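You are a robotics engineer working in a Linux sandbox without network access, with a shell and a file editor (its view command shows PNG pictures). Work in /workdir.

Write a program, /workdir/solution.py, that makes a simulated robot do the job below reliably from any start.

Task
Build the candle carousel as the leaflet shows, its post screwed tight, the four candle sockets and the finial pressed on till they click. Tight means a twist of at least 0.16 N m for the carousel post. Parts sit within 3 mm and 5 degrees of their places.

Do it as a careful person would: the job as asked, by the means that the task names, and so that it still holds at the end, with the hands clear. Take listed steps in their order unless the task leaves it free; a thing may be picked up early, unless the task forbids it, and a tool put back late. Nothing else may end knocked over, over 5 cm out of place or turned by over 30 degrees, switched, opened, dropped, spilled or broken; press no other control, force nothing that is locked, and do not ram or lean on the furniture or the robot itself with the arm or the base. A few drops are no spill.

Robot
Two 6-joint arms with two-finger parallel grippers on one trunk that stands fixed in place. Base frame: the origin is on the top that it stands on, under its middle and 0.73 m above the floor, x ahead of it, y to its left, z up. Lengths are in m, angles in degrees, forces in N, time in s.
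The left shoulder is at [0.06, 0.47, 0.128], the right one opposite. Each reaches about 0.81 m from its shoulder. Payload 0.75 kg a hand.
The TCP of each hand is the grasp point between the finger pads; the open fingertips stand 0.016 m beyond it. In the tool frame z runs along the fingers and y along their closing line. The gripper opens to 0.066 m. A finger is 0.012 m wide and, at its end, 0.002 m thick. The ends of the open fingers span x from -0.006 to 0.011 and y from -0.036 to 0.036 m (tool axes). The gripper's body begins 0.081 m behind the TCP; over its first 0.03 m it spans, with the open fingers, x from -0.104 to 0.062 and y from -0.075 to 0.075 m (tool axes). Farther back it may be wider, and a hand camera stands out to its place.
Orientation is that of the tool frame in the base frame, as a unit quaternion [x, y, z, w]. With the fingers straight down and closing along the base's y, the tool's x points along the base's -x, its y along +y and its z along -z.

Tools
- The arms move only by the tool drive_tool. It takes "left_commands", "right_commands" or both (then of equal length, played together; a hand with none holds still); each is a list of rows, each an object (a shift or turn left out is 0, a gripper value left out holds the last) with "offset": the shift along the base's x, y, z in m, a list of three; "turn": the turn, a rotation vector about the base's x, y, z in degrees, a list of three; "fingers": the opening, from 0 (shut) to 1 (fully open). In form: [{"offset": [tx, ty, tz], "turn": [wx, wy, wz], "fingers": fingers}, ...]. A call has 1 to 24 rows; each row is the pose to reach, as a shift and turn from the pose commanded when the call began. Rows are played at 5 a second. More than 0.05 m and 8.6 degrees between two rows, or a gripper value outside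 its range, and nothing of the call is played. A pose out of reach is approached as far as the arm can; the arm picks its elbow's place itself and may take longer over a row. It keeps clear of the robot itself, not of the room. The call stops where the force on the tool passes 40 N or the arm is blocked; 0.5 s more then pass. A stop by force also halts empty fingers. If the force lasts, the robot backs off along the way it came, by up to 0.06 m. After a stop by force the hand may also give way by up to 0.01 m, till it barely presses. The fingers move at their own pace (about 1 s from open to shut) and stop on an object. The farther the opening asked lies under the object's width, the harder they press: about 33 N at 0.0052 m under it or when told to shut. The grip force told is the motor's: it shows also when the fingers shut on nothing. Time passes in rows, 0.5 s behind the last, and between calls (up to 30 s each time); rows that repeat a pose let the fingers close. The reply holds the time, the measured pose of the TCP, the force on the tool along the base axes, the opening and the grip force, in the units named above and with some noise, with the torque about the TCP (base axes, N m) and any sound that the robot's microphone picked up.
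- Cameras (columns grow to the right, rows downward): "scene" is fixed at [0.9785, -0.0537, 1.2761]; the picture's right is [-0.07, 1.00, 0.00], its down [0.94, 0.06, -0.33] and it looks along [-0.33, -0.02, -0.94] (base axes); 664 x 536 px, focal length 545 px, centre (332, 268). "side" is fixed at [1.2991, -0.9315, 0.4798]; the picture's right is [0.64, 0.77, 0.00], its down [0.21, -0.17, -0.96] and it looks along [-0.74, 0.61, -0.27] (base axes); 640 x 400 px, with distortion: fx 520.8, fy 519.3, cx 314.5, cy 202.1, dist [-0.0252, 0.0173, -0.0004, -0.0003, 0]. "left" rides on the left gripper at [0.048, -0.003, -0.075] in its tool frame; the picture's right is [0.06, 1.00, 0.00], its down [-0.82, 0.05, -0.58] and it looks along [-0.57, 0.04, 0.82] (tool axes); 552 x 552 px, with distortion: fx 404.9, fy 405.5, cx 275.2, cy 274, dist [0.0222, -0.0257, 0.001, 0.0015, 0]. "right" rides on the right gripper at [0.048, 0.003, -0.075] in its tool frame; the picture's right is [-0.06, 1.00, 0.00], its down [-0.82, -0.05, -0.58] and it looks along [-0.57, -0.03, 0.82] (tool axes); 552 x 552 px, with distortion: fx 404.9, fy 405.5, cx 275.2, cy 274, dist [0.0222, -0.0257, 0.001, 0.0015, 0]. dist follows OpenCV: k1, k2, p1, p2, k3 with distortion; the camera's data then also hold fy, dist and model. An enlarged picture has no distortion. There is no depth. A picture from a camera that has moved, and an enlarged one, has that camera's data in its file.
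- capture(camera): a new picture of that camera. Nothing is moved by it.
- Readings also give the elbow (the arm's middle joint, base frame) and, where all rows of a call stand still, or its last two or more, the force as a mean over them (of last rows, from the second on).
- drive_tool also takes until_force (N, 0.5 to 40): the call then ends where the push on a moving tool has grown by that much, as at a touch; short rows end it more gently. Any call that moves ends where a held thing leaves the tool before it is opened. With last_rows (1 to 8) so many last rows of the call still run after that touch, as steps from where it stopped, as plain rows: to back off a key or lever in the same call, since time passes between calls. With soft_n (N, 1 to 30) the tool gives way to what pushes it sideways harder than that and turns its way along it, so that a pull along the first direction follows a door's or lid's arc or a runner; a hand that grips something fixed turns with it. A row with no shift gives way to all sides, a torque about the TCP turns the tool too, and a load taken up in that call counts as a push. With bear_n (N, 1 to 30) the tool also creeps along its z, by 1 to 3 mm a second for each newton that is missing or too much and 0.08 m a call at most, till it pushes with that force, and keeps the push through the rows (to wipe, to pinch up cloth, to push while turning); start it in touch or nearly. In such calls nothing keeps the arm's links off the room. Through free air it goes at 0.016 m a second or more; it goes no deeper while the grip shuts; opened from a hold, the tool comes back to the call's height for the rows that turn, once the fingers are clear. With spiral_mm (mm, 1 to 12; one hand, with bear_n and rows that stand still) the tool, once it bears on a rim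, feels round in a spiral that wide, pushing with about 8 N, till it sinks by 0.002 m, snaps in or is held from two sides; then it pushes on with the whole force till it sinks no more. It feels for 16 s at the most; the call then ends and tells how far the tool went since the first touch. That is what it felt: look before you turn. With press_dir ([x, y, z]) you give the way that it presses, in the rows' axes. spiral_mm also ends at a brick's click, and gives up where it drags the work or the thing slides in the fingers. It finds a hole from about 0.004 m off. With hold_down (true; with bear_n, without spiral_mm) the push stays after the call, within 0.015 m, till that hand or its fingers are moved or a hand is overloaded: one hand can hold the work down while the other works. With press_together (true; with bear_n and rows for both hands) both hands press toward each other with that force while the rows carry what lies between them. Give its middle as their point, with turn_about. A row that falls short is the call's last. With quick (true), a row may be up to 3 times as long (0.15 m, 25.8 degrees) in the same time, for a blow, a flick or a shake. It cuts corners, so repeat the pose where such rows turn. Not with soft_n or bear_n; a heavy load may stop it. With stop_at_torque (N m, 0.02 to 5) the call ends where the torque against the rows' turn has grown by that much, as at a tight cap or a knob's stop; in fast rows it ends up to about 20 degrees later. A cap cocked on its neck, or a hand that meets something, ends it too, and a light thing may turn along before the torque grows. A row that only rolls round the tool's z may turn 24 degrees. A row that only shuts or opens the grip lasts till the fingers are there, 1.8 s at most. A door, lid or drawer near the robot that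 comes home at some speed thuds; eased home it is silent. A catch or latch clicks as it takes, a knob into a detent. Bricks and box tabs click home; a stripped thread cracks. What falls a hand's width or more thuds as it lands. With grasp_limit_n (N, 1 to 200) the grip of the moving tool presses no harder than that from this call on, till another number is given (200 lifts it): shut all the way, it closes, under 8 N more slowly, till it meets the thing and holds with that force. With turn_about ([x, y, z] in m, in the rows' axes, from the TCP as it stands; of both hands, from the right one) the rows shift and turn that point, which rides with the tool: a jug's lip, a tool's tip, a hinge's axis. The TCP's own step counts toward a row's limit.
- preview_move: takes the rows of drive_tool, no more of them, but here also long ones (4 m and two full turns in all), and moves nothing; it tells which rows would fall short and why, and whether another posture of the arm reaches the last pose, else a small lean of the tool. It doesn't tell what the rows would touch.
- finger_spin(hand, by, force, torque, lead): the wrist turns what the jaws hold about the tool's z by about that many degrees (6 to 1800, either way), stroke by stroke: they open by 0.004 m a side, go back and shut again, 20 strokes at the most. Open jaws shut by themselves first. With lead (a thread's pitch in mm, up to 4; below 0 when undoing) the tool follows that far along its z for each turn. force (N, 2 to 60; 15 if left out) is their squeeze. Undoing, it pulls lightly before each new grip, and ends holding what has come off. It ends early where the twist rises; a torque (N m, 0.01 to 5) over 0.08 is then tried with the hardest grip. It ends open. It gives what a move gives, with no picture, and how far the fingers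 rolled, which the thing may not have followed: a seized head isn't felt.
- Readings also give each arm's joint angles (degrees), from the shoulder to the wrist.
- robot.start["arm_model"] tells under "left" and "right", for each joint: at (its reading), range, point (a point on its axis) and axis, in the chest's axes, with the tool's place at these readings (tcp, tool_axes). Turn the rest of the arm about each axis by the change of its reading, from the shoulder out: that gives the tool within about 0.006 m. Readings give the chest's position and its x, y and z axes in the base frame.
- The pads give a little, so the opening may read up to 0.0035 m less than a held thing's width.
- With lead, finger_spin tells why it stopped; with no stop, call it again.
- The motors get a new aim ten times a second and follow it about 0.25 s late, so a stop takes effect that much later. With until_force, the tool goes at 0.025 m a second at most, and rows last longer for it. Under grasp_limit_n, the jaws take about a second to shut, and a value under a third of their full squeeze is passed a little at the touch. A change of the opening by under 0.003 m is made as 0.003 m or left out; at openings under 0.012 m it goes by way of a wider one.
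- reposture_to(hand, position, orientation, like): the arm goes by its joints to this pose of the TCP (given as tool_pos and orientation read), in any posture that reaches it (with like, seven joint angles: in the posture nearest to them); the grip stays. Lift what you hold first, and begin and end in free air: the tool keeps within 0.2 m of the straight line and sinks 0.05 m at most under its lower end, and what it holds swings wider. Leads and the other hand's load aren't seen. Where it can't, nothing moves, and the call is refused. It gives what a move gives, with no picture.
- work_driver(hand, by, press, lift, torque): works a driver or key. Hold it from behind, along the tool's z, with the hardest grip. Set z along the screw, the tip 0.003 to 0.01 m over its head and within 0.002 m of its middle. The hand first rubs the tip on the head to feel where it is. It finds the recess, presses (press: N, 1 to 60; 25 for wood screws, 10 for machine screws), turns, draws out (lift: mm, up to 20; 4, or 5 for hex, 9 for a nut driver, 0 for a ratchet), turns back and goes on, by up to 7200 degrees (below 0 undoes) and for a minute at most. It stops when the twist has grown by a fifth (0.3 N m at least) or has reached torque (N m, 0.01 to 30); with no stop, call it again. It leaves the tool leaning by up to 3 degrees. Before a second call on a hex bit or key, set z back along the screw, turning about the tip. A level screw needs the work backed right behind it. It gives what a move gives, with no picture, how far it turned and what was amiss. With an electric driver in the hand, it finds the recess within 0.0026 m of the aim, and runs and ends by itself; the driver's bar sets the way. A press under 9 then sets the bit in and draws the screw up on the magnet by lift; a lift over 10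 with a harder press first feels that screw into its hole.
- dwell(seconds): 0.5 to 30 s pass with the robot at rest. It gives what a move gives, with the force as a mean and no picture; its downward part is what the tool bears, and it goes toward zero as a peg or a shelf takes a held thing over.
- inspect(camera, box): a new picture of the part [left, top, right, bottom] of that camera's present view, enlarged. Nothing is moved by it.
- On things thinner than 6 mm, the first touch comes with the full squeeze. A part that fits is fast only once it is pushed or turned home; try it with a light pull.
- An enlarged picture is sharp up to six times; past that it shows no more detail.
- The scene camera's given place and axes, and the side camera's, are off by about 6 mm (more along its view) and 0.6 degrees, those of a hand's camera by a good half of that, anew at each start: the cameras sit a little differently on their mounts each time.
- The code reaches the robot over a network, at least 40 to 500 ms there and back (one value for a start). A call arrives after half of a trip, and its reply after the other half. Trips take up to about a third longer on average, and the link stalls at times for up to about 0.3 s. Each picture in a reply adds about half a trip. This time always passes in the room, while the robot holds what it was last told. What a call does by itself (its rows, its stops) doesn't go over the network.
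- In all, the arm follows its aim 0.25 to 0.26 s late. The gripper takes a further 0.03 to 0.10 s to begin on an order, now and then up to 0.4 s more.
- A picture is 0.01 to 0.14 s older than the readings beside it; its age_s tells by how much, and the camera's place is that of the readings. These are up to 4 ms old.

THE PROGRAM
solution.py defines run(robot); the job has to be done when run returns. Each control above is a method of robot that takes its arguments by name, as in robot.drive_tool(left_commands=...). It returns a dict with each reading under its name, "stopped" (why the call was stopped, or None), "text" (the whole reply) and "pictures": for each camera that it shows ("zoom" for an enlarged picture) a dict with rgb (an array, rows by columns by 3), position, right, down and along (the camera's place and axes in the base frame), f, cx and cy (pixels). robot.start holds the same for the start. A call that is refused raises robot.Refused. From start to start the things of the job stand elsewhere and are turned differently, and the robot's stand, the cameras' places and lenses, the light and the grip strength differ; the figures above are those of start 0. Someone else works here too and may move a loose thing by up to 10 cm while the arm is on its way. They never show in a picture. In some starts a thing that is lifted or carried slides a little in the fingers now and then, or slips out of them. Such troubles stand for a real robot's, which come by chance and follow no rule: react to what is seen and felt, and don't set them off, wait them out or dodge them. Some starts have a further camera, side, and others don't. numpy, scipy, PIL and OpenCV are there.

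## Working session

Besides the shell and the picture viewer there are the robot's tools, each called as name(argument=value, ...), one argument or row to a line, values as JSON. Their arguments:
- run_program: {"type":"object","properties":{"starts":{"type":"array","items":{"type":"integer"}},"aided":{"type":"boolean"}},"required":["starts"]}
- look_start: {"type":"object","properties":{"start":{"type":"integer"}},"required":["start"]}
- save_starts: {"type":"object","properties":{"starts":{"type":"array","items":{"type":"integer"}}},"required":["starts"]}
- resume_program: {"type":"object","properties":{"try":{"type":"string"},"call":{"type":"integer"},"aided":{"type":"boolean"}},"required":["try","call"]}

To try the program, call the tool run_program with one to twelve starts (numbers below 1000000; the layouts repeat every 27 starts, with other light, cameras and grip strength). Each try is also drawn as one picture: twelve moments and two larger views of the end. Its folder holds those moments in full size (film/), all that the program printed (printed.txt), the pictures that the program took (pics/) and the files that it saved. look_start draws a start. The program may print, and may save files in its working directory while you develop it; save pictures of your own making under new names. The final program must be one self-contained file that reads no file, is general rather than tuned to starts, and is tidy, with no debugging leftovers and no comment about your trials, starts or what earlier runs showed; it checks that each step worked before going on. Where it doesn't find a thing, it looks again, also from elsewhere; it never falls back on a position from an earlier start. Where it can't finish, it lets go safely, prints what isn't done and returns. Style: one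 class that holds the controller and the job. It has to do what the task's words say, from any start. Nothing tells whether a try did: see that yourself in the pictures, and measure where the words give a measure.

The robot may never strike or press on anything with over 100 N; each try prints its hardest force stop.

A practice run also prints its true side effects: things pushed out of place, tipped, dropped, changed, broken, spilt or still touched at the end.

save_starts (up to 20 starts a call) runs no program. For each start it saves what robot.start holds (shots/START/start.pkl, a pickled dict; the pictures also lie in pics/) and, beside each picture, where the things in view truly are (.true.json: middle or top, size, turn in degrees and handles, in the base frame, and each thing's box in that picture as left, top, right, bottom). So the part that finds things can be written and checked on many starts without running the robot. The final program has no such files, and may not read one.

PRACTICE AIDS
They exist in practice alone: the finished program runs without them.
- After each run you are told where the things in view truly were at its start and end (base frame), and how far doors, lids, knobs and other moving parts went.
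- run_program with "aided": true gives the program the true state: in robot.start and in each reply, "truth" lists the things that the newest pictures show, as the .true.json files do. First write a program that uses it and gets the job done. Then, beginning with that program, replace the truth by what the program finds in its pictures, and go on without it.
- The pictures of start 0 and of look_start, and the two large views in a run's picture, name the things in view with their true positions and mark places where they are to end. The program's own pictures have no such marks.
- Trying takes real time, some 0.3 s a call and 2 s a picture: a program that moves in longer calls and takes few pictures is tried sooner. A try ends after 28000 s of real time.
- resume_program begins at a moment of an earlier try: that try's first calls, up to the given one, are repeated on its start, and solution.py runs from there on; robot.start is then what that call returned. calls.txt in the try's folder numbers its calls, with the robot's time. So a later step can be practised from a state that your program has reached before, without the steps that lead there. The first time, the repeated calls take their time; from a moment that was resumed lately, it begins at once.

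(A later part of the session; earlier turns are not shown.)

```bash
cd /workdir/dev; cat p3.py p4.py
```

```text
# ---------------------------------------------------------------------------- pictures

def camera_pose(picture):
    u, _, v = np.linalg.svd(np.array([picture["right"], picture["down"], picture["along"]]).T)
    return frame(u @ v, picture["position"])


def make_view(picture, pose):
    """A picture without distortion, with its lens and the pose of its camera."""
    lens = np.array([[picture["f"], 0, picture["cx"] - 0.5],
                     [0, picture.get("fy", picture["f"]), picture["cy"] - 0.5], [0, 0, 1]])
    rgb = np.ascontiguousarray(picture["rgb"])
    if "dist" in picture:
        rgb = cv2.undistort(rgb, lens, np.array(picture["dist"], float))
    return Record(image=cv2.GaussianBlur(rgb.astype(np.float32), (0, 0), 0.8), lens=lens, pose=pose,
                  hands=[], doubt=FIXED, edge_maps=None)


def project(view, points):
    local = apply(inverse(view.pose), points)
    return local[..., :2] / local[..., 2:] * np.diag(view.lens)[:2] + view.lens[:2, 2]


def back_project(view, pixels, height):
    """The points at a height that show at some pixels."""
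    flat = (np.asarray(pixels, float) - view.lens[:2, 2]) / np.diag(view.lens)[:2]
    rays = flat @ view.pose[:3, :2].T + view.pose[:3, 2]
    return view.pose[:3, 3] + rays * (height - view.pose[2, 3]) / rays[..., 2:]


def in_picture(view, points, border=4):
    pixels = project(view, points)
    inside = ((pixels > border) & (pixels < np.array(view.image.shape[1::-1]) - 1 - border)).all(-1)
    return inside & (apply(inverse(view.pose), points)[..., 2] > 0.02)


def pixels_per_metre(view, point):
    return view.lens[0, 0] / norm(point - view.pose[:3, 3])


def family(body, others):
    """A body and those of the others that sit on it; parts whose free turning would show are left out."""
    guests = [other for other in others if other.host is body and not other.shape.period]
    return [body] + [member for guest in guests for member in family(guest, others)]


def contour(view, members, others=()):
    """The edge points of some bodies that a view should show, with their normals in the picture."""
    eye, found = view.pose[:3, 3], []
    scale = pixels_per_metre(view, members[0].pose[:3, 3])
    for member in members:
        pose = member.pose
        for solid in member.shape.solids:
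            points, tangents, normals, rim = edges(solid, apply(inverse(pose), eye), 4 / scale)
            found.append((apply(pose, points), tangents @ pose[:3, :3].T, normals @ pose[:3, :3].T, rim))
    points, tangents, normals, rim = (np.concatenate(column) for column in zip(*found))
    keep = np.flatnonzero(in_picture(view, points))
    keep = keep[visible(points[keep] + normals[keep] * 0.12 * MM, eye, {*members, *others, *view.hands})]
    points, pixels = points[keep], project(view, points[keep])
    along = project(view, points + tangents[keep] * 0.1 * MM) - pixels
    length = norm(along, axis=1) + 1e-12
    weights = np.clip(length / (0.1 * MM * scale), 0, 1) * np.where(rim[keep], 1, 0.6)
    return Record(points=points, pixels=pixels, across=along[:, ::-1] * [-1, 1] / length[:, None],
                  weights=weights, scale=scale)


def seek_edges(view, outline, reach):
    """For each contour point, how many pixels across it the nearest clear edge lies, and how clear it is."""
    stride = max(1.0, reach / 12)
    steps = np.arange(-int(reach / stride) - 3, int(reach / stride) + 4) * stride
    image = view.image if stride < 1.5 else cv2.GaussianBlur(view.image, (0, 0), stride * 0.6)
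    lines = outline.pixels[:, None] + outline.across[:, None] * steps[:, None]
    profiles = 0
    for aside in np.array([-1.5, 0, 1.5]) * stride:
        places = (lines + (outline.across[:, ::-1] * [-aside, aside])[:, None]).astype(np.float32)
        profiles = profiles + cv2.remap(image, places, None, cv2.INTER_LINEAR, borderMode=cv2.BORDER_REPLICATE) / 3
    slopes = norm(profiles[:, 2:] - profiles[:, :-2], axis=2)
    middle = slopes[:, 1:-1]
    peaks = (middle >= slopes[:, :-2]) & (middle > slopes[:, 2:])
    strength = peaks * np.clip((middle - 4) / 16, 0, 1) * np.sqrt(middle / slopes.max(1, keepdims=True).clip(1))
    best = (strength * np.exp(-0.5 * (steps[2:-2] / (0.6 * reach)) ** 2)).argmax(1)
    row = np.arange(len(best))
    before, at, after = (slopes[row, best + k] for k in range(3))
    fine = 0.5 * (before - after) / np.minimum(before - 2 * at + after, -1e-6)
    return steps[best + 2] + stride * np.clip(fine, -1, 1), strength[row, best]


def best_shift(view, outline, reach):
    """The shift of up to reach pixels that lays a contour on edges of its own directions, and its score."""
    directions = 8
    if view.edge_maps is None:
        image = cv2.GaussianBlur(view.image, (0, 0), 1.0)
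        dx, dy = cv2.Sobel(image, -1, 1, 0) / 4, cv2.Sobel(image, -1, 0, 1) / 4
        xx, xy, yy = (dx * dx).sum(2), (dx * dy).sum(2), (dy * dy).sum(2)
        strength, angle = np.clip((np.sqrt(xx + yy) - 2.5) / 14, 0, 1), 0.5 * np.arctan2(2 * xy, xx - yy)
        view.edge_maps = [cv2.GaussianBlur(strength * np.cos(angle - k * np.pi / directions) ** 8, (0, 0), 1.5)
                          for k in range(directions)]
    reach = int(reach) + 1
    size = 2 * reach + 1
    maps = [np.pad(edge_map, reach) for edge_map in view.edge_maps]
    bins = np.round(bearing(outline.across.T) / np.pi * directions).astype(int) % directions
    scores = np.zeros((size, size), np.float32)
    for (x, y), k, weight in zip(np.round(outline.pixels).astype(int), bins, outline.weights.astype(np.float32)):
        scores += weight * maps[k][y:y + size, x:x + size]
    _, score, _, place = cv2.minMaxLoc(scores)
    return np.array(place, float) - reach, score / outline.weights.sum()


def doubt(level, height, tilt, turn):
    """How far a pose may be off: millimetres sideways and in height, degrees in tilt and turn."""
    return np.array([level * MM, level * MM, height * MM, tilt * DEG, tilt * DEG, turn * DEG])


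FIXED, STEADY = doubt(1e-3, 1e-3, 1e-4, 1e-4), doubt(1, 0.2, 0.1, 1)
RESTING, HELD = doubt(4, 0.3, 0.3, 15), doubt(1.5, 1.5, 3, 3)


def fit(views, bodies, others=(), search=0.0, reaches=(2.0, 1.2, 0.7, 0.4, 0.25, 0.25)):
    """Moves bodies and cameras, as far as their doubts allow, till the contours lie on the pictures' edges.

    With search, each contour is first shifted as a whole by up to that many metres.  Each body is
    told its match, the share of its contours that found an edge, and the covariance of its pose.
    Hosts come before their guests in the list.
    """
    things = [*bodies, *views]
    starts = [thing.pose for thing in things]
    stiffness = np.concatenate([thing.doubt for thing in things]) ** -2.0
    for reach in ([None] if search else []) + list(reaches):
        rows = []
        for (i, body), (j, view) in itertools.product(enumerate(bodies), enumerate(views, len(bodies))):
            outline = contour(view, family(body, others), [*bodies, *others])
            if outline.weights.sum() < 8:
                continue
            pixels = max(2.0, (reach or 1.0) * MM * outline.scale)
            if reach:
                offsets, clear = seek_edges(view, outline, pixels)
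            else:
                shift, score = best_shift(view, outline, search * outline.scale)
                offsets, clear = outline.across @ shift, score ** 2
            local = apply(inverse(view.pose), outline.points)
            pull = outline.across * np.diag(view.lens)[:2] / local[:, 2:]
            pull = np.c_[pull, -(pull * local[:, :2]).sum(1) / local[:, 2]] @ view.pose[:3, :3].T
            slopes = np.zeros((len(pull), len(stiffness)))
            slopes[:, 6 * i:6 * i + 6] = np.c_[pull, np.cross(outline.points - body.pose[:3, 3], pull)]
            slopes[:, 6 * j:6 * j + 6] = -np.c_[pull, np.cross(outline.points - view.pose[:3, 3], pull)]
            spread = np.full(len(pull), max(0.5, pixels / 4))
            rows.append((slopes, offsets, outline.weights, clear + 0 * spread, spread, np.full(len(pull), i)))
        for body in bodies:
            body.match, body.covariance = 0.0, np.diag(body.doubt ** 2)
        if not rows:
            return
        slopes, offsets, weights, clear, spread, owners = (np.concatenate(column) for column in zip(*rows))
        strain = np.concatenate([difference(thing.pose, start) for thing, start in zip(things, starts)])
        change = np.zeros(len(stiffness))
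        for step in range(6):
            misfit = (offsets - slopes @ change) / spread if reach or step else 0
            trust = weights * clear / (1 + misfit ** 2) / (2 * spread) ** 2
            covariance = np.linalg.inv(slopes.T @ (slopes * trust[:, None]) + np.diag(stiffness))
            change = covariance @ (slopes.T @ (trust * offsets) - stiffness * strain)
        poses = [nudged(thing.pose, part) for thing, part in zip(things, change.reshape(-1, 6))]
        for thing, pose in zip(things, poses):
            thing.pose = pose
    found = (clear > 0.05) & (np.abs(offsets - slopes @ change) < 2 * spread)
    for i, body in enumerate(bodies):
        body.match = weights[(owners == i) & found].sum() / (weights[owners == i].sum() + 1)
        body.covariance = covariance[6 * i:6 * i + 6, 6 * i:6 * i + 6]


# ---------------------------------------------------------------------------- finding things

CELL = 2 * MM
MAP_CORNER, MAP_SIZE = np.array([0.0, -0.8]), (500, 800)
BOARD = 10 * MM
COLOURS = ("wood", "white", "red", "blue", "brass")


def standing(body):
    return body.pose[2, 2] > np.cos(20 * DEG)


def resting_pose(shape, place, turn, tilt):
    """The pose of a part that rests with its middle over a place on a flat top; turn and tilt are in degrees."""
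    rotation = about_z(turn * DEG) @ about_y(tilt * DEG)
    return frame(rotation, place - np.r_[rotation[:2, 2] * shape.height / 2, (shape.cloud @ rotation[2]).min()])


def middle_of(body):
    return apply(body.pose, UP * body.shape.height / 2)


def cells(points):
    index = ((np.asarray(points)[..., :2] - MAP_CORNER) / CELL).astype(int)
    return index[..., 0].clip(0, MAP_SIZE[0] - 1), index[..., 1].clip(0, MAP_SIZE[1] - 1)


def cell_places(rows, columns, height):
    return np.stack([MAP_CORNER[0] + (rows + 0.5) * CELL, MAP_CORNER[1] + (columns + 0.5) * CELL,
                     np.full(np.shape(rows), height)], -1)


def colours(view):
    """Masks of the colours that matter, after balancing the picture on the green of the table."""
    red, green, blue = cv2.split(view.image)
    table = (green > 1.06 * red) & (green > 1.06 * blue) & (green > 1.15 * np.minimum(red, blue))
    gain = np.array([110, 140, 108]) / np.median(view.image[table], 0) if table.mean() > 0.02 else 1
    hue, depth, light = cv2.split(cv2.cvtColor((view.image * gain / 255).astype(np.float32), cv2.COLOR_RGB2HSV))
    brass = (hue + 25 * depth > 55) & (hue < 58) & (depth > 0.5) & (light > 0.27)
    pale = (light > 0.62) & ~table & ~brass
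    return {"table": table, "brass": brass,
            "board": (hue > 20) & (hue < 36) & (depth > 0.33) & (light > 0.15) & (light < 0.6) & ~brass,
            "wood": pale & (hue > 28) & (hue < 95) & (depth > 0.14) & (depth < 0.56),
            "white": pale & (depth < 0.14),
            "red": ((hue < 20) | (hue > 340)) & (depth > 0.62) & (light > 0.3),
            "blue": (hue > 190) & (hue < 245) & (depth > 0.33) & (light > 0.15)}


def patches(mask, least):
    """The connected patches of a mask with at least so many pixels, as (x, y) lists, largest first."""
    _, labels, stats, _ = cv2.connectedComponentsWithStats(mask.astype(np.uint8))
    areas = stats[1:, cv2.CC_STAT_AREA]
    return [np.argwhere(labels == k + 1)[:, ::-1].astype(np.int32) for k in np.argsort(-areas) if areas[k] >= least]


def stencil(view, pose, solids):
    """The silhouette of some solids as a small mask, and the pixel of its top left corner."""
    pieces = [project(view, apply(pose, piece)).clip(-2000, 3000) for solid in solids for piece in solid.pieces]
    corner = np.floor(np.vstack(pieces).min(0)).astype(int) - 4
    mask = np.zeros(np.ceil(np.vstack(pieces).max(0) - corner).astype(int)[::-1] + 5, np.uint8)
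    for piece in pieces:
        cv2.fillConvexPoly(mask, cv2.convexHull(np.round((piece - corner) * 16).astype(np.int32)), 1, shift=4)
    return mask, corner


def cover(view, bodies, colour):
    """The pixels that show some bodies, but for decks on which a thing of a colour would stand out."""
    covered = np.zeros(view.image.shape[:2], np.uint8)
    for body in bodies:
        solids = body.shape.solids[body.shape.deck and body.shape.colour != colour:]
        if solids and in_picture(view, apply(body.pose, body.shape.cloud[::7]), 0).any():
            mask, corner = stencil(view, body.pose, solids)
            covered |= cv2.warpAffine(mask, np.c_[np.eye(2), corner], covered.shape[::-1], flags=cv2.INTER_NEAREST)
    return cv2.dilate(covered, np.ones((5, 5))) > 0


def absent(view, bodies, others):
    """Those of the bodies that should be in sight but whose colour does not show."""
    masks, gone = colours(view), []
    for body in bodies:
        points = apply(body.pose, body.shape.cloud)
        seen = in_picture(view, points) & visible(points, view.pose[:3, 3], {*others, *view.hands} - {body})
        x, y = project(view, points[seen]).round().astype(int).T
        if seen.mean() > 0.3 and masks[body.shape.colour][y, x].mean() < 0.05:
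            gone.append(body)
    return gone


def match_colour(view, evidence, body, reach):
    """Slides a body by up to reach pixels to where its silhouette gains the most evidence; tells it its gain and share."""
    mask, corner = stencil(view, body.pose, body.shape.solids[:None if body.shape is WHEEL else 1])
    rim = cv2.dilate(mask, np.ones((5, 5))) - mask
    if body.shape in (FIGURE, TURNTABLE):
        trimmings, offset = stencil(view, body.pose, body.shape.solids[1:])
        mask &= ~cv2.warpAffine(trimmings, np.c_[np.eye(2), offset - corner], mask.shape[::-1], flags=cv2.INTER_NEAREST)
    window = cv2.warpAffine(evidence, np.c_[np.eye(2), reach - corner], tuple(np.add(mask.shape[::-1], 2 * reach)),
                            flags=cv2.INTER_NEAREST)
    _, body.gain, _, place = cv2.minMaxLoc(cv2.matchTemplate(window, (mask - 0.5 * rim).astype(np.float32), cv2.TM_CCORR))
    body.share, middle = body.gain / (mask.sum() + 0.5 * rim.sum()), middle_of(body)
    body.pose = shifted(body.pose, back_project(view, project(view, middle) + place - reach, middle[2]) - middle)


def find_turn(view, body, others, span, step=1.5 * DEG):
    """Turns a body about its axis, within a span, to where it and its guests best fit the picture."""
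    start, scores = body.pose, {}
    for turn in sorted(np.arange(-span / 2, span / 2, step), key=abs):
        body.pose = start @ frame(about_z(turn))
        outline = contour(view, family(body, others), others)
        scores[turn] = (best_shift(view, outline, 0)[1] - 0.2) * outline.weights.sum() if len(outline.points) else 0
    body.pose = start @ frame(about_z(max(scores, key=scores.get)))


def settle_on(view, body, ground):
    """Slides a body along its line of sight till it rests on the ground or on a deck."""
    middle = middle_of(body)
    rise = ground.tops[cells(middle)] - apply(body.pose, body.shape.cloud)[:, 2].min()
    body.pose = shifted(body.pose, back_project(view, project(view, middle), middle[2] + rise) - middle)


def explain(view, patch, evidence, shapes, ground, known):
    """The body that best explains a patch of colour, or None."""
    pixel = patch.mean(0)
    place = back_project(view, pixel, BOARD)
    area = len(patch) / pixels_per_metre(view, place) ** 2
    guesses = []
    for shape in (shape for shape in shapes if area > 0.2 * shape.area):
        for tilt in shape.tilts:
            for turn in range(0, 360, 6 if shape is POST else 15) if tilt % 180 else range(0, 45 if shape is WHEEL else 1, 4):
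                body = Body(shape, resting_pose(shape, place, turn, tilt), tilt=tilt, quarter=turn // 90)
                middle = middle_of(body)
                body.pose = shifted(body.pose, back_project(view, pixel, middle[2]) - middle)
                match_colour(view, evidence, body, int(np.ptp(patch, axis=0).max() / 2) + 2)
                guesses.append(body)
    guesses = sorted((body for body in guesses if body.share > 0.2), key=lambda body: body.gain)
    guesses = {(body.shape, body.tilt, body.quarter): body for body in guesses if body.gain > 0.7 * guesses[-1].gain}.values()
    for body in guesses:
        settle_on(view, body, ground)
        fit([view], [body], known, 0.005, reaches=(2.5, 1.5, 1))
        if body.shape.deck and standing(body):
            find_turn(view, body, known, body.shape.period)
        fit([view], [body], known, reaches=(1.2, 0.7, 0.5))
        match_colour(view, evidence, body, 0)
    return max((body for body in guesses if body.match > max(0.4, 0.95 - body.share)), default=None,
               key=lambda body: body.gain * body.match * (1 if body.tilt in body.shape.tilts[:2] else 0.85))


def strays(view, mask, least, ground):
    """The patches of a mask over the table that are larger than some square metres."""
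    closed = cv2.morphologyEx(mask.astype(np.uint8), cv2.MORPH_CLOSE, np.ones((3, 3)))
    return [patch for patch in patches(closed, least * (view.lens[0, 0] / norm(view.pose[:3, 3] - ground.middle)) ** 2)
            if ground.on_table[cells(back_project(view, patch.mean(0), BOARD))]]


def spot(views, shapes, ground, known):
    """The bodies of some shapes that some views show in full, apart from the known ones."""
    found = []
    for colour, (view, masks) in itertools.product(COLOURS, [(view, colours(view)) for view in views]):
        wanted = [shape for shape in shapes if shape.colour == colour]
        if not wanted:
            continue
        evidence = np.where(masks[colour], 1, np.where(masks["table"] | masks["board"], -1, -0.3)).astype(np.float32)
        evidence[cover(view, [*known, *found, *view.hands], colour)] = 0
        queue = strays(view, evidence > 0, 0.1 * min(shape.area for shape in wanted), ground)
        while queue:
            patch = queue.pop(0)
            patch = patch[evidence[patch[:, 1], patch[:, 0]] > 0]
            if len(patch) and patch.min() > 1 and (patch.max(0) < np.array(evidence.shape[::-1]) - 2).all():
                if body := explain(view, patch, evidence, wanted, ground, [*known, *found]):
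                    found.append(body)
                    evidence[cover(view, [body], colour)] = 0
                    queue.append(patch)
    return found


def map_ground(view, decks):
    """The table and the boards on it as a height map, from a view of the whole; its tops also hold some decks."""
    masks = colours(view)
    rows, columns = np.indices(MAP_SIZE)

    def from_above(colour, height, grain):
        pixels = project(view, cell_places(rows, columns, height)).astype(np.float32)
        seen = cv2.remap(masks[colour].astype(np.float32), pixels, None, cv2.INTER_LINEAR) > 0.5
        return cv2.morphologyEx(seen.astype(np.uint8), cv2.MORPH_OPEN, np.ones((grain, grain)))

    green = patches(from_above("table", 0.0, 5), 0.02 / CELL ** 2)
    if not green:
        raise Setback("the table is not in sight")
    table, boards = np.zeros(MAP_SIZE, np.uint8), np.zeros(MAP_SIZE, np.uint8)
    cv2.fillConvexPoly(table, cv2.convexHull(np.vstack(green)), 1)
    for patch in patches(from_above("board", BOARD, 3) & cv2.erode(table, np.ones((5, 5))), 0.015 / CELL ** 2):
        cv2.fillConvexPoly(boards, np.round(cv2.boxPoints(cv2.minAreaRect(patch))).astype(np.int32), 1)
    rim = np.nonzero(boards - cv2.erode(boards, np.ones((3, 3))))
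    tops = boards * BOARD
    for deck in decks:
        radius, level = deck.shape.solids[0].corners.max(0)
        cv2.circle(tops, np.array(cells(deck.pose[:3, 3]))[::-1], int(radius / CELL), deck.pose[2, 3] + level, -1)
    return Record(height=boards * BOARD, tops=tops, rim=cell_places(*rim, BOARD - 3 * MM)[::2],
                  middle=cell_places(*np.argwhere(table).mean(0), 0.0),
                  on_table=table > 0,
                  flat=(cv2.erode(table - boards * table, np.ones((25, 25))) | cv2.erode(boards, np.ones((25, 25)))) > 0)


def obstacle(points, pose, step, **facts):
    solid = block(np.array(points) / MM)
    return Body(Record(solids=[solid], cloud=surface(solid, step), **facts), pose)


def find_leaflet(view, ground):
    """The leaflet on its stand as an obstacle, found by its lower edge; none if it is not there."""
    for patch in patches(colours(view)["white"], 500):
        corners = back_project(view, cv2.approxPolyDP(cv2.convexHull(patch), 3, True)[:, 0], 0.0)
        start, end = max(zip(corners, np.roll(corners, -1, 0)),
                         key=lambda edge: abs(edge[1][1] - edge[0][1]) * (edge[0][0] + edge[1][0]))
        width = norm(end - start)
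        if width > 0.2 and ground.on_table[cells((start + end) / 2)]:
            side = [(0.002, 0.0), (-0.155, 0.255), (-0.16, 0.252), (-0.003, 0.0)]
            points = [(x, y, z) for x, z in side for y in (-width / 2, width / 2)]
            turn = bearing((end - start) * np.sign(end[1] - start[1])) - np.pi / 2
            return [obstacle(points, frame(about_z(turn), (start + end) / 2), 8 * MM, deck=False)]
    return []


def find_rack(candles):
    """The rack as an obstacle, known by the row of candles that stands in it."""
    feet = [candle.pose[:3, 3] for candle in candles if standing(candle)]
    feet = [foot for foot in feet if any(0.03 < norm(foot - other) < 0.055 for other in feet)]
    if not feet:
        return []
    start, end = max(itertools.combinations(feet, 2), key=lambda pair: norm(pair[1] - pair[0]))
    points = box((-0.02, norm(end - start) + 0.02), (-0.015, 0.015), (0.0, 0.016))
    return [obstacle(points, frame(about_z(bearing(end - start)), start), 4 * MM, deck=True, colour="wood")]
```

```bash
cd /workdir/dev; cat p5.py p6.py
```

```text
# ---------------------------------------------------------------------------- planning

FAR = 0.04
STAND_OFF = 0.05
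LIFT = 0.03
HOVER = 0.012
EMPTY = 1.5 * MM
PATIENCE = 10
GAPE = 9 * MM
REGRASP = 3.0


def make_room(bodies, ground):
    """What an arm has to keep clear of."""
    points = np.vstack([ground.rim, *(apply(body.pose, body.shape.cloud) for body in bodies)])
    points = points[points[:, 2] > 2 * MM]
    return Record(bodies=bodies, points=points, squares=(points ** 2).sum(1), ground=ground)


def slack(room, bodies, least=FAR):
    """How much more room than they need some bodies have, up to a limit."""
    for body in bodies:
        for solid in body.shape.blocks:
            corners, centre = apply(body.pose, solid.vertices), apply(body.pose, solid.centre)
            reach = solid.radius + max(least, 0) + body.shape.margin
            near = room.points[room.squares - room.points @ (2 * centre) < reach ** 2 - centre @ centre]
            gap = (corners[:, 2] - room.ground.height[cells(corners)]).min() + 1.5 * MM
            if len(near):
                normals = body.pose[:3, :3] @ solid.planes[:, :3].T
                gap = min(gap, (normals.T @ near.T + (solid.planes[:, 3] - body.pose[:3, 3] @ normals)[:, None]).max(0).min())
            least = min(least, gap - body.shape.margin)
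    return least


def awkwardness(joints):
    """A cost for a posture: the elbow and the wrist should be bent, and the forearm not twisted."""
    _, _, elbow, twist, wrist, roll = joints / DEG
    return (max(0, 55 - elbow) / 20) ** 2 + (max(0, 32 - wrist) / 16) ** 2 + (twist / 70) ** 2 + (roll / 160) ** 2


def grasp(height, lean, point=PAD):
    """The pose of the tool on a part, with a point of the fingers at a height on its axis and leaning off it."""
    axes = pointing(0, lean * DEG)
    return frame(axes, UP * height - axes @ point)


def squared(pose):
    """The pose turned about its z axis till its y axis is level."""
    axis = pose[:3, 2]
    return frame(about_z(bearing(axis)) @ about_y(angle_between(axis, UP)), pose[:3, 3])


def backed_off(tool, distance):
    return shifted(tool, -distance * tool[:3, 2])


def best_hold(side, grip, body, opening, rise, room, skews=(0,)):
    """The best way for an arm to have a grip on a body, to come and go, and to raise it; None if there is none."""
    pose, ways, best = squared(body.pose), [], None
    upright = abs(pose[2, 2]) > np.cos(30 * DEG)
    grip = frame(about_z(np.pi / 2 - bearing(grip[:3, 1]))) @ grip
    for turn, skew in itertools.product(*((range(0, 360, 12), [0]) if upright else ((0, -10, 10, 180, 170, 190), skews))):
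        tool = pose @ frame(about_z(turn * DEG)) @ grip
        tool = nudged(tool @ frame(position=PAD), [0, 0, 0, 0, 0, skew * DEG]) @ frame(position=-PAD)
        joints = backward(side, tool) if tool[2, 2] < -np.cos(67 * DEG) else None
        if joints is not None:
            ways.append((awkwardness(joints) + 2 * (1 + tool[2, 2]) ** 2 + 20 * tool[2, 1] ** 2 + abs(skew) / 4, tool, joints))
    for cost, tool, joints in sorted(ways, key=lambda way: way[0]):
        if best and cost > best.cost:
            break
        others = [backed_off(tool, STAND_OFF), backed_off(tool, STAND_OFF / 3), shifted(tool, UP * rise)]
        postures = [joints] + [backward(side, other) for other in others]
        least = 4 * MM if all(angles is not None for angles in postures) else 0
        for angles in postures:
            if least > 0:
                least = slack(room, limbs(side, angles, opening), least)
        if least > 0:
            cost += ((4 * MM - least) / (3 * MM)) ** 2 + awkwardness(postures[-1]) / 3
            if not best or cost < best.cost:
                best = Record(side=side, body=body, grip=grip, tool=tool, cost=cost)
    return best


def all_holds(body, rise, room, choices=None, skews=(0,)):
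    """The best hold on a body for each arm and lean that has one."""
    choices = itertools.product(SHOULDERS, range(-175, 180, 5)) if choices is None else choices
    height, width = body.shape.grip
    found = {(side, lean): best_hold(side, grasp(height, lean), body, width + GAPE, rise, room, skews) for side, lean in choices}
    return {choice: hold for choice, hold in found.items() if hold}


def best_carry(start, goal):
    """The cost, first hold and goal of the cheapest way to carry a part straight from one place to another."""
    plans = [(hold.cost + goal.holds[side, lean].cost + (lean < 10), hold, goal)
             for (side, lean), hold in start.holds.items() if (side, lean) in goal.holds]
    return min(plans, key=lambda plan: plan[0], default=(np.inf, None, None))


def find_sweeps(hub, grips, opening, room, enough):
    """The ways to swing a hand clockwise round the axis of a hub; wide and easy ones have more merit."""
    sweeps = []
    for side, grip in itertools.product(SHOULDERS, grips):
        run = []
        for angle in bearing(SHOULDERS[side] - hub[:3, 3]) + np.arange(-180, 362, 3) * DEG:
            tool = hub @ frame(about_z(angle)) @ grip
            joints, before = backward(side, tool), backward(side, backed_off(tool, 0.03))
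            if (joints is not None and before is not None and awkwardness(joints) < 2.5
                    and (not run or np.abs(joints - run[-1][1]).max() < 15 * DEG)
                    and slack(room, limbs(side, joints, opening), 2 * MM) > 0):
                run.append((angle, joints))
                continue
            while len(run) > 1 and run[-1][0] - run[0][0] > enough:
                run.pop(0 if awkwardness(run[0][1]) > awkwardness(run[-1][1]) else -1)
            if len(run) > 7:
                angles, postures = zip(*run)
                merit = np.ptp(angles) / enough - 0.1 * np.mean([awkwardness(joints) for joints in postures])
                sweeps.append(Record(side=side, grip=grip, opening=opening, start=angles[-1], end=angles[0],
                                     postures=postures, merit=merit))
            run = []
    return sweeps


def best_brace(sweep, base, bodies, ground):
    """The best way for the other arm to press its shut fingertips on the base during a sweep, or None."""
    side = next(side for side in SHOULDERS if side != sweep.side)
    crowd = [body for joints in (*sweep.postures[::5], sweep.postures[-1]) for body in limbs(sweep.side, joints, sweep.opening)]
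    room = make_room([*bodies, *crowd], ground)
    spots = [Body(BASE, frame(position=polar(radius, angle * DEG, 16 * MM)), base)
             for radius in (0.055, 0.083) for angle in range(0, 360, 15)]
    holds = [best_hold(side, grasp(6 * MM, lean, TIP), spot, 0.0, 0.03, room) for spot in spots for lean in (20, 35, 50)]
    return min(filter(None, holds), key=lambda hold: hold.cost, default=None)


def posture(side, tool):
    """The joint angles for a pose close to one that was planned."""
    joints = backward(side, tool, 9 * DEG)
    if joints is None:
        raise Setback("a place is out of reach")
    return joints


def lifted(side, joints, height):
    """The posture with the tool raised to a height, drawn in toward the shoulder as far as needed."""
    tool = forward(side, joints)
    for pull in np.arange(0, 0.25, 0.01):
        raised = backward(side, shifted(tool, polar(-pull, joints[0], max(0, height - tool[2, 3]))), 3 * DEG)
        if raised is not None:
            return raised
    return joints


def straight(side, start, end):
    """Postures that take the tool along a straight line."""
    change = difference(end, start)
    count = int(max(norm(change[:3]) / 0.01, norm(change[3:]) / (4 * DEG))) + 1
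    return [posture(side, nudged(start, change * (k + 1) / count)) for k in range(count)]


def spaced(side, route, pace, turn=5 * DEG):
    """Postures along a route, evenly spaced so that no step of the tool is longer than a pace or a turn."""
    fine = np.vstack([np.linspace(a, b, int(np.abs(b - a).max() / (3 * DEG)) + 1, endpoint=False)
                      for a, b in zip(route, route[1:])] + [route[-1]])
    poses = [forward(side, joints) for joints in fine]
    steps = [difference(b, a) for a, b in zip(poses, poses[1:])]
    marks = np.cumsum([0] + [max(norm(step[:3]) / pace, norm(step[3:]) / turn, 1e-9) for step in steps])
    return np.array([np.interp(np.linspace(0, marks[-1], int(marks[-1]) + 2), marks, column) for column in fine.T]).T


def find_route(side, start, end, slack_at, wanted):
    """The lowest way from one posture to another that keeps the wanted distance from things."""
    best = (-np.inf, None)
    ends = [(forward(side, joints)[:3, 3], slack_at(joints)) for joints in (start, end)]
    for height in (0.0, 0.12, 0.16, 0.2, 0.24, 0.28, 0.33, 0.38):
        route = [start, lifted(side, start, height), lifted(side, end, height), end]
        spare = FAR
        for joints in spaced(side, route, 0.015):
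            place = forward(side, joints)[:3, 3]
            needed = min(wanted, *(free - 1 * MM + 0.1 * norm(place - point) for point, free in ends))
            free = slack_at(joints)
            spare = min(spare, free - needed if free > min(0, needed) else free - wanted - FAR)
            if spare < best[0]:
                break
        best = max(best, (spare, route), key=lambda entry: entry[0])
        if spare >= 0:
            break
    if best[0] < -wanted - FAR:
        raise Setback("there is no free way for the arm")
    return best[1][1:]


def find_spots(room):
    """Free places to set a part down: some between the arms and some near each of them."""
    ground = room.ground
    places = cell_places(*(8 * np.array(np.nonzero(ground.flat[::8, ::8]))), 0.0)
    places[:, 2] = ground.height[cells(places)]
    above = room.points[room.points[:, 2] > ground.height[cells(room.points)] + 3 * MM]
    free = cKDTree(above[:, :2]).query(places[:, :2])[0]
    reach = np.array([norm(places[:, :2] - shoulder[:2], axis=1) for shoulder in SHOULDERS.values()])
    spots = []
    for count, remoteness in ((4, reach.max(0)), (2, abs(reach[0] - 0.42)), (2, abs(reach[1] - 0.42))):
        cost = np.where((free > 0.03) & (places[:, 0] > 0.3), remoteness - 3 * np.minimum(free, 0.06), np.inf)
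        for _ in range(count):
            if np.isfinite(cost.min()):
                spots.append(places[cost.argmin()])
                cost[norm(places - spots[-1], axis=1) < 0.06] = np.inf
    return spots


def find_stops(shape, room, lying):
    """Poses in which a part can be set down, standing or lying."""
    poses = [resting_pose(shape, place, turn, shape.tilts[lying])
             for place in find_spots(room) for turn in (range(0, 360, 60) if lying else [0])]
    return [Body(shape, pose, depth=0.0) for pose in poses if slack(room, [Body(shape, shifted(pose, UP * 0.01))]) > 4 * MM]


def plan_carry(part, seats, room, lying):
    """The cost, first hold and goal of the cheapest way to get a part seated by way of one or two stops."""
    rest = make_room([body for body in room.bodies if body is not part], room.ground)
    stops = find_stops(part.shape, rest, False) + (find_stops(part.shape, rest, True) if lying else [])
    for stop in stops:
        stop.holds = all_holds(stop, LIFT, rest, {choice for body in (part, *seats) for choice in body.holds})
        stop.ahead = min(best_carry(stop, seat)[0] for seat in seats) + REGRASP
    plans = []
    for stop in stops:
        cost, hold, _ = best_carry(part, stop)
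        ahead = min(stop.ahead, *(best_carry(stop, other)[0] + REGRASP + other.ahead for other in stops))
        plans.append((cost + ahead, hold, stop))
    return min(plans, key=lambda plan: plan[0], default=(np.inf, None, None))


# ---------------------------------------------------------------------------- calibration

def lookouts(side, target, slack_at, count):
    """Safe postures for pictures of a target, as unlike each other as can be, in a short order."""
    sight, random, choices = unit(np.array([-0.42, 0.0, 0.91])), np.random.default_rng(0), []
    for azimuth, lean, roll, distance in random.uniform((-80, -15, -100, 0.24), (80, 75, 100, 0.42), (3000, 4)):
        axes = pointing(bearing(target - SHOULDERS[side]) + azimuth * DEG, lean * DEG, roll * DEG)
        tool = frame(axes, target - axes @ (sight * distance + (0.048, 0, -0.075)))
        joints = backward(side, tool)
        if len(choices) < 150 and joints is not None and awkwardness(joints) < 2 and tool[2, 3] > 0.15 and slack_at(joints) > 0.055:
            slopes = np.c_[jacobian(side, joints) * 3 * DEG, np.vstack([axes, 0 * axes]) * 4 * MM]
            slopes[:3] += np.cross(slopes[3:].T, target - tool[:3, 3]).T
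            choices.append((joints, np.c_[slopes / doubt(0.7, 0.7, 0.3, 0.3)[:, None], 15 * np.eye(6)[:, [0, 1, 5]]]))
    known, chosen = np.eye(12), []
    for _ in range(min(count, len(choices))):
        k = np.argmax([np.linalg.slogdet(known + slopes.T @ slopes)[1] for _, slopes in choices])
        joints, slopes = choices.pop(k)
        known += slopes.T @ slopes
        chosen.append(joints)
    chosen.sort(key=lambda joints: forward(side, joints)[2, 3])
    ordered = [chosen.pop()] if chosen else []
    while chosen:
        ordered.append(chosen.pop(np.argmin(norm(np.array(chosen) - ordered[-1], axis=1))))
    return ordered


def sight_base(view, pose, others, search):
    """Where a view sees the base, in the camera's axes, and the weights of that; both None if it does not."""
    body = Body(BASE, pose)
    body.doubt = doubt(30, 30, 6, 6)
    if search:
        fit([view], [body], others, search, reaches=(14, 9, 6, 4, 2.5, 1.5))
        find_turn(view, body, others, 30 * DEG, 1 * DEG)
    fit([view], [body], others, reaches=(2.5, 1.5, 1, 0.6, 0.4))
    if body.match < 0.5:
        return None, None
    covariance = body.covariance + np.diag(doubt(0.4, 0.4, 0.15, 0.15) ** 2)
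    return inverse(view.pose) @ body.pose, np.linalg.cholesky(np.linalg.inv(covariance)).T


def solve_calibration(samples, base, eye):
    """Joint offsets, camera mounts, the scene camera and the base that best explain sightings of the base."""
    spread = np.r_[np.tile(np.r_[np.full(6, 3 * DEG), doubt(4, 4, 0.4, 0.4)], 2), doubt(6, 10, 0.6, 0.6), doubt(50, 0.01, 0.01, 20)]

    def unpack(unknowns):
        *arms, scene, place = (unknowns * spread).reshape(6, 6)
        return dict(zip(SHOULDERS, (arms[:2], arms[2:]))), nudged(eye, scene), nudged(base, place)

    def misfit(unknowns):
        arms, scene, place = unpack(unknowns)
        rows = [unknowns]
        for sample in samples:
            camera = scene
            if sample.side:
                offsets, mount = arms[sample.side]
                camera = forward(sample.side, sample.reading + offsets) @ nudged(sample.mount, mount)
            errors = sample.weights @ difference(camera @ sample.seen, place)
            rows.append(errors / (1 + errors @ errors / 40) ** 0.25)
        return np.concatenate(rows)

    return unpack(least_squares(misfit, np.zeros(36), method="lm", ftol=1e-5).x)
```

```bash
cd /workdir/dev; cat p7.py
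```

```text
# ---------------------------------------------------------------------------- the robot

# A joint lags behind its command by a sag under its load and, against its motion, by a play due to friction.
# The lag is linear in 30 numbers that are learned on the way: see lag_terms.
STIFFNESS = np.array([120, 190, 220, 65, 60, 14.4])
LAG = np.r_[np.zeros(12), -0.5 / STIFFNESS, np.array([0.15, 0.7, 0.45, 0.13, 0.17, 0.08, 0, 0.08, 0.02, 0, 0, 0]) * DEG]
LAG_SPREAD = np.r_[doubt(3, 8, 1, 1), np.full(6, 0.05 * DEG), 0.4 / STIFFNESS,
                   np.array([0.05, 0.3, 0.2, 0.04, 0.05, 0.03, 0, 0.04, 0.02, 0, 0, 0]) * DEG]
LAG_DRIFT = np.r_[np.zeros(6), np.full(6, 0.015 * DEG), np.zeros(18)]
SCATTER = doubt(0.5, 0.5, 0.13, 0.13)


def torques(slopes, lever, weight):
    """The joint torques of a weight that hangs on a lever from the tool."""
    return slopes.T @ np.r_[-weight * UP, np.cross(lever, -weight * UP)]


def lag_terms(side, joints, ways, push=0.0):
    """The terms of the joints' lag: the first command's offset, a bias, the sag, and the play with and without load."""
    upper, fore, _, tool = chain(side, joints)
    slopes = jacobian(side, joints)
    load = sum(torques(slopes, apply(link, centre) - tool[:3, 3], weight) * (np.arange(6) < count)
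               for link, centre, weight, count in ((upper, (0.02, 0, 0.2), 8, 2), (fore, (0, 0, 0.17), 7.5, 3),
                                                   (tool, (-0.012, 0, -0.11), 9, 6)))
    back = np.linalg.inv(slopes)
    borne = np.abs(load - torques(slopes, np.zeros(3), push))
    return np.c_[back[:, :3], back[:, 3:] @ tool[:3, :3], np.eye(6), np.diag(load), np.diag(ways), np.diag(ways * borne)]


class Carousel:
    """Drives the two arms and builds the carousel."""

    def __init__(self, robot):
        self.robot = robot
        self.arms = {side: Record(side=side, offsets=np.zeros(6), trim=np.zeros(6), held=None, shut=False, failures=0,
                                  lag=LAG, lag_doubt=np.diag(LAG_SPREAD ** 2)) for side in SHOULDERS}
        self.clicks = 0
        self.note(robot.start)
        for side, arm in self.arms.items():
            arm.command = arm.reading
            arm.given_mount = arm.mount = inverse(arm.tool) @ camera_pose(robot.start["pictures"][side])
        self.given_eye = self.eye = camera_pose(robot.start["pictures"]["scene"])
        self.base, self.ground, self.calibrated = None, None, False
        self.leaflet, self.rack, self.loose, self.seats, self.unseen = [], [], [], [], []
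        self.twist = 0.0

    def bodies(self):
        """All that is known to be on the table."""
        held = [arm.held for arm in self.arms.values()]
        built = [self.base, *(seat for seat in self.seats if seat.filled)] if self.base else []
        return [body for body in (*self.leaflet, *self.rack, *built, *self.loose) if body not in held]

    def other(self, arm):
        return next(other for other in self.arms.values() if other is not arm)

    # ------------------------------------------------------------------------ moving

    def update(self, arm):
        """Works out where an arm and its load truly are."""
        arm.joints = arm.reading + arm.offsets + arm.trim
        arm.tool = forward(arm.side, arm.joints)
        arm.limbs = limbs(arm.side, arm.joints, arm.opening)
        if arm.held:
            arm.held.pose = arm.tool @ inverse(arm.grip)

    def note(self, reply):
        """Takes in the readings of a reply; the tool's pose refines the coarser joint angles."""
        self.clicks += any(sound in str(reply.get("heard")) for sound in ("snap", "click"))
        for side, arm in self.arms.items():
            joints = np.delete(reply[side + "_joint angles"], 2) * DEG * JOINT_SIGNS[side]
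            tool = frame(Rotation.from_quat(reply[side + "_orientation"]).as_matrix(), reply[side + "_tool_pos"])
            arm.reading = joints + joint_change(side, joints, tool, 0.3 * DEG)
            arm.opening, arm.squeeze = reply[side + "_gripper_width"], reply[side + "_grasp_force"]
            arm.torques = jacobian(side, arm.reading).T @ np.r_[reply[side + "_wrist_force"], reply[side + "_ft_torque"]]
            self.update(arm)
        return reply

    def drive(self, arm, commands):
        """Plays a list of joint commands as rows; tells whether it came to their end."""
        poses = [forward(arm.side, arm.command)]
        for start, end in zip([arm.command, *commands], commands):
            poses += [forward(arm.side, joints) for joints in spaced(arm.side, [start, end], 0.045, 8 * DEG)[1:]]
        for first in range(0, len(poses) - 1, 24):
            changes = [difference(pose, poses[first]) for pose in poses[first + 1:first + 25]]
            rows = [{"offset": change[:3].tolist(), "turn": (change[3:] / DEG).tolist()} for change in changes]
            stopped = self.note(self.robot.drive_tool(**{arm.side + "_commands": rows}))["stopped"]
            if stopped:
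                known = np.arange(len(LAG)) >= 6
                arm.command, arm.lag = arm.reading, arm.lag * known
                arm.lag_doubt = arm.lag_doubt * np.outer(known, known) + np.diag(np.r_[(LAG_SPREAD[:6] / 3) ** 2, 0 * LAG[6:]])
                if arm.held is None and "left the tool" in stopped:
                    return False
                raise Setback(f"the {arm.side} arm was {stopped}")
        arm.command = commands[-1]
        return True

    def follow(self, arm, postures, pace=0.03, push=0.0, free=True):
        """Leads the joints through postures, ahead by their lag, and pushes down with so many newtons."""
        path = spaced(arm.side, [arm.reading, *(joints - arm.offsets - arm.trim for joints in postures)], pace)
        strains = [torques(jacobian(arm.side, joints), forward(arm.side, joints)[:3, :3] @ PAD, push) / STIFFNESS
                   for joints in path]
        ways = np.clip((np.diff(path, axis=0) + (strains[-1] if len(path) == 2 else 0)) / (0.04 * DEG), -1, 1)
        commands = [joints + strain + lag_terms(arm.side, joints, way, push) @ arm.lag
                    for joints, strain, way in zip(path, strains, [ways[0], *ways])]
        rest = path[-1] + strains[-1] + lag_terms(arm.side, path[-1], np.zeros(6)) @ arm.lag
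        before = arm.reading
        if self.drive(arm, commands + [commands[-1], rest]) and free and not push:
            self.learn_lag(arm, path[-1], ways[-1] * (np.abs(ways[-1]) == 1) * (np.abs(path[-1] - before) > 0.1 * DEG))

    def learn_lag(self, arm, aim, ways):
        """Corrects the lag by how far the joints that moved ended from their aim (a Kalman filter)."""
        moved = ways != 0
        terms, back = lag_terms(arm.side, aim, ways)[moved], np.linalg.inv(jacobian(arm.side, aim))[moved]
        miss = (aim - arm.reading)[moved]
        arm.lag_doubt = arm.lag_doubt + np.diag(LAG_DRIFT ** 2)
        expected = terms @ arm.lag_doubt @ terms.T + back * SCATTER ** 2 @ back.T + np.eye(len(miss)) * (0.05 * DEG) ** 2
        surprise = miss @ np.linalg.solve(expected, miss)
        gain = arm.lag_doubt @ terms.T @ np.linalg.inv(expected) / max(1.0, surprise / 20)
        arm.lag = arm.lag + gain @ miss
        arm.lag_doubt = arm.lag_doubt - gain @ terms @ arm.lag_doubt

    def move(self, arm, tool, tolerance=2 * MM, pace=0.012):
        """Takes the tool along a straight line to a pose, and corrects it till it is within a tolerance."""
        for _ in range(6):
            if norm(difference(tool, arm.tool) * [1, 1, 0.6, 0.04, 0.04, 0.04]) < tolerance:
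                break
            self.follow(arm, straight(arm.side, arm.tool, tool), pace)

    def lower(self, arm, tool, step=2.5 * MM):
        """Lowers the tool in steps along a line to a pose or onto what stops it."""
        stalls = 0
        while stalls < 2 and (left := arm.tool[2, 3] - tool[2, 3]) > 0.3 * MM:
            drop = min(step, max(left, 1.5 * MM))
            self.follow(arm, straight(arm.side, arm.tool, shifted(tool, UP * (left - drop))), push=1.5 * stalls, free=False)
            stalls = stalls + 1 if tool[2, 3] + left - arm.tool[2, 3] < 0.3 * drop else 0

    def bear_down(self, arm, tool, pushes):
        """Pushes down at a pose with one force after another, till something clicks."""
        clicks, fix = self.clicks, np.zeros(6)
        for push in pushes:
            if self.clicks == clicks:
                self.follow(arm, [posture(arm.side, nudged(tool, fix))], push=push)
                fix[:2] = np.clip(fix + 0.6 * difference(tool, arm.tool), -4 * MM, 4 * MM)[:2]

    def relax(self, arm):
        """Takes the strain out of an arm where it stands."""
        self.drive(arm, [arm.reading + lag_terms(arm.side, arm.reading, np.zeros(6)) @ arm.lag])

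    def set_fingers(self, arm, opening):
        row = {"fingers": min(1.0, opening / WIDEST)}
        arm.shut = not opening
        self.note(self.robot.drive_tool(**{arm.side + "_commands": [row, row]}))

    def slack_for(self, arm, least=FAR):
        """A function that tells how much room an arm and its load have in a posture."""
        room = make_room(self.bodies() + self.other(arm).limbs, self.ground)

        def slack_at(joints):
            load = [Body(arm.held.shape, forward(arm.side, joints) @ inverse(arm.grip))] if arm.held else []
            return slack(room, limbs(arm.side, joints, arm.opening) + load, least)
        return slack_at

    def travel(self, arm, joints):
        """Takes an arm to a posture, over whatever is in the way."""
        arm.trim = np.zeros(6)
        self.update(arm)
        wanted = 0.02 if self.calibrated else 0.05
        self.follow(arm, find_route(arm.side, arm.joints, joints, self.slack_for(arm, wanted), wanted))

    def park(self, arm):
        way = np.sign(SHOULDERS[arm.side][1])
        joints = backward(arm.side, frame(pointing(way * 35 * DEG, 10 * DEG), (0.28, way * 0.62, 0.3)))
        if np.abs(joints - arm.joints).max() < 10 * DEG:
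            return
        if self.ground is None:
            self.follow(arm, [lifted(arm.side, arm.joints, 0.33), joints])
        else:
            self.travel(arm, joints)

    def take_turn(self, side):
        """The arm of a side, with the other one out of its way."""
        self.park(self.other(self.arms[side]))
        return self.arms[side]

    def withdraw(self, arm):
        """Draws an empty hand out from among the things, backward or upward, whichever leaves more room."""
        slack_at, ways = self.slack_for(arm, 0.01), []
        if slack_at(arm.joints) >= 0.01:
            return
        for way in (-arm.tool[:3, 2], unit(UP - arm.tool[:3, 2]), UP):
            path = [backward(arm.side, shifted(arm.tool, way * STAND_OFF * share), 5 * DEG) for share in (0.15, 0.4, 0.7, 1)]
            if all(joints is not None for joints in path):
                ways.append((sum(map(slack_at, path)), path))
        if ways:
            self.follow(arm, max(ways, key=lambda way: way[0])[1], 0.006)

    # ------------------------------------------------------------------------ looking

    def hand_view(self, arm):
        picture = self.robot.capture(camera=arm.side)["pictures"][arm.side]
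        view = make_view(picture, arm.tool @ arm.mount)
        view.hands = arm.limbs[:2] + self.other(arm).limbs
        return view

    def scene_view(self, points=None):
        """A picture from the scene camera, enlarged to take in some points if they are given."""
        if points is None:
            picture = self.robot.capture(camera="scene")["pictures"]["scene"]
        else:
            whole = make_view(self.robot.start["pictures"]["scene"], self.eye)
            pixels, size = project(whole, points), np.array(whole.image.shape[1::-1])
            span = size * min(1.0, max(1 / 6, *np.ptp(pixels, axis=0) / size))
            corner = ((pixels.min(0) + pixels.max(0) - span) / 2).clip(0, size - span)
            picture = self.robot.inspect(camera="scene", box=np.r_[corner, corner + span].round().astype(int).tolist())["pictures"]["zoom"]
        view = make_view(picture, self.eye)
        view.hands = [body for arm in self.arms.values() for body in arm.limbs]
        return view

    def calibrate(self):
        """Finds the joints' offsets and the cameras' true places from pictures of the base."""
        first_guess = self.base.pose
        others = [body for body in self.bodies() if body is not self.base]

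        def sight(sample, search):
            arm = self.arms.get(sample.side)
            sample.view.pose = forward(arm.side, sample.reading + arm.offsets) @ arm.mount if arm else self.eye
            sample.seen, sample.weights = sight_base(sample.view, self.base.pose, others, search)

        def solve():
            seen = [sample for sample in samples if sample.seen is not None]
            arms, self.eye, self.base.pose = solve_calibration(seen, first_guess, self.given_eye)
            for side, (offsets, mount) in arms.items():
                arm = self.arms[side]
                arm.offsets, arm.mount = offsets, nudged(arm.given_mount, mount)
                self.update(arm)

        samples = [Record(side=None, view=self.scene_view(apply(self.base.pose, BASE.cloud * 1.15)))]
        sight(samples[0], 0.01)
        for side in SHOULDERS:
            arm = self.take_turn(side)
            for joints in lookouts(side, self.base.pose[:3, 3], self.slack_for(arm, 0.06), 9):
                self.travel(arm, joints)
                samples.append(Record(side=side, view=self.hand_view(arm), reading=arm.reading, mount=arm.given_mount))
                samples[-1].view.hands = []
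                sight(samples[-1], 0.08)
                solve()
        for sample in samples:
            sight(sample, 0.0)
        solve()
        self.park(arm)
        check = Body(BASE, self.base.pose)
        fit([self.scene_view(apply(check.pose, BASE.cloud * 1.15))], [check], others, 0.01)
        if check.match < 0.5 or norm(check.pose[:3, 3] - self.base.pose[:3, 3]) > 2 * MM:
            raise Setback("the base moved while the cameras were calibrated on it")
        if any(sum(sample.side == side and sample.seen is not None for sample in samples) < 5 for side in SHOULDERS):
            raise Setback("a hand's camera saw too little of the base")
        self.calibrated, self.loose = True, []

    def measure(self, arm, doubts, search=0.0, scene=True):
        """Fits bodies, given with their doubts, to new pictures, and corrects the arm's place and its grip."""
        bodies, views = list(doubts), [self.hand_view(arm)]
        for body in bodies:
            body.doubt = doubts[body]
        views[0].doubt = doubt(1.0, 1.0, 0.25, 0.25)
        if scene:
            views.append(self.scene_view(np.vstack([apply(body.pose, body.shape.cloud[::5]) for body in bodies])))
        others = [body for body in self.bodies() if body not in bodies]
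        fit(views, bodies, others, search)
        for body in bodies:
            if body.shape.period and body.doubt[5] > 5 * DEG:
                find_turn(views[-1], body, [other for other in (*bodies, *others) if other is not body], 30 * DEG)
                fit(views, bodies, others)
        tool = views[0].pose @ inverse(arm.mount)
        arm.trim = arm.trim + joint_change(arm.side, arm.joints, tool, 2 * DEG)
        if arm.held in bodies:
            arm.grip = inverse(arm.held.pose) @ tool
        self.update(arm)
        return views
```

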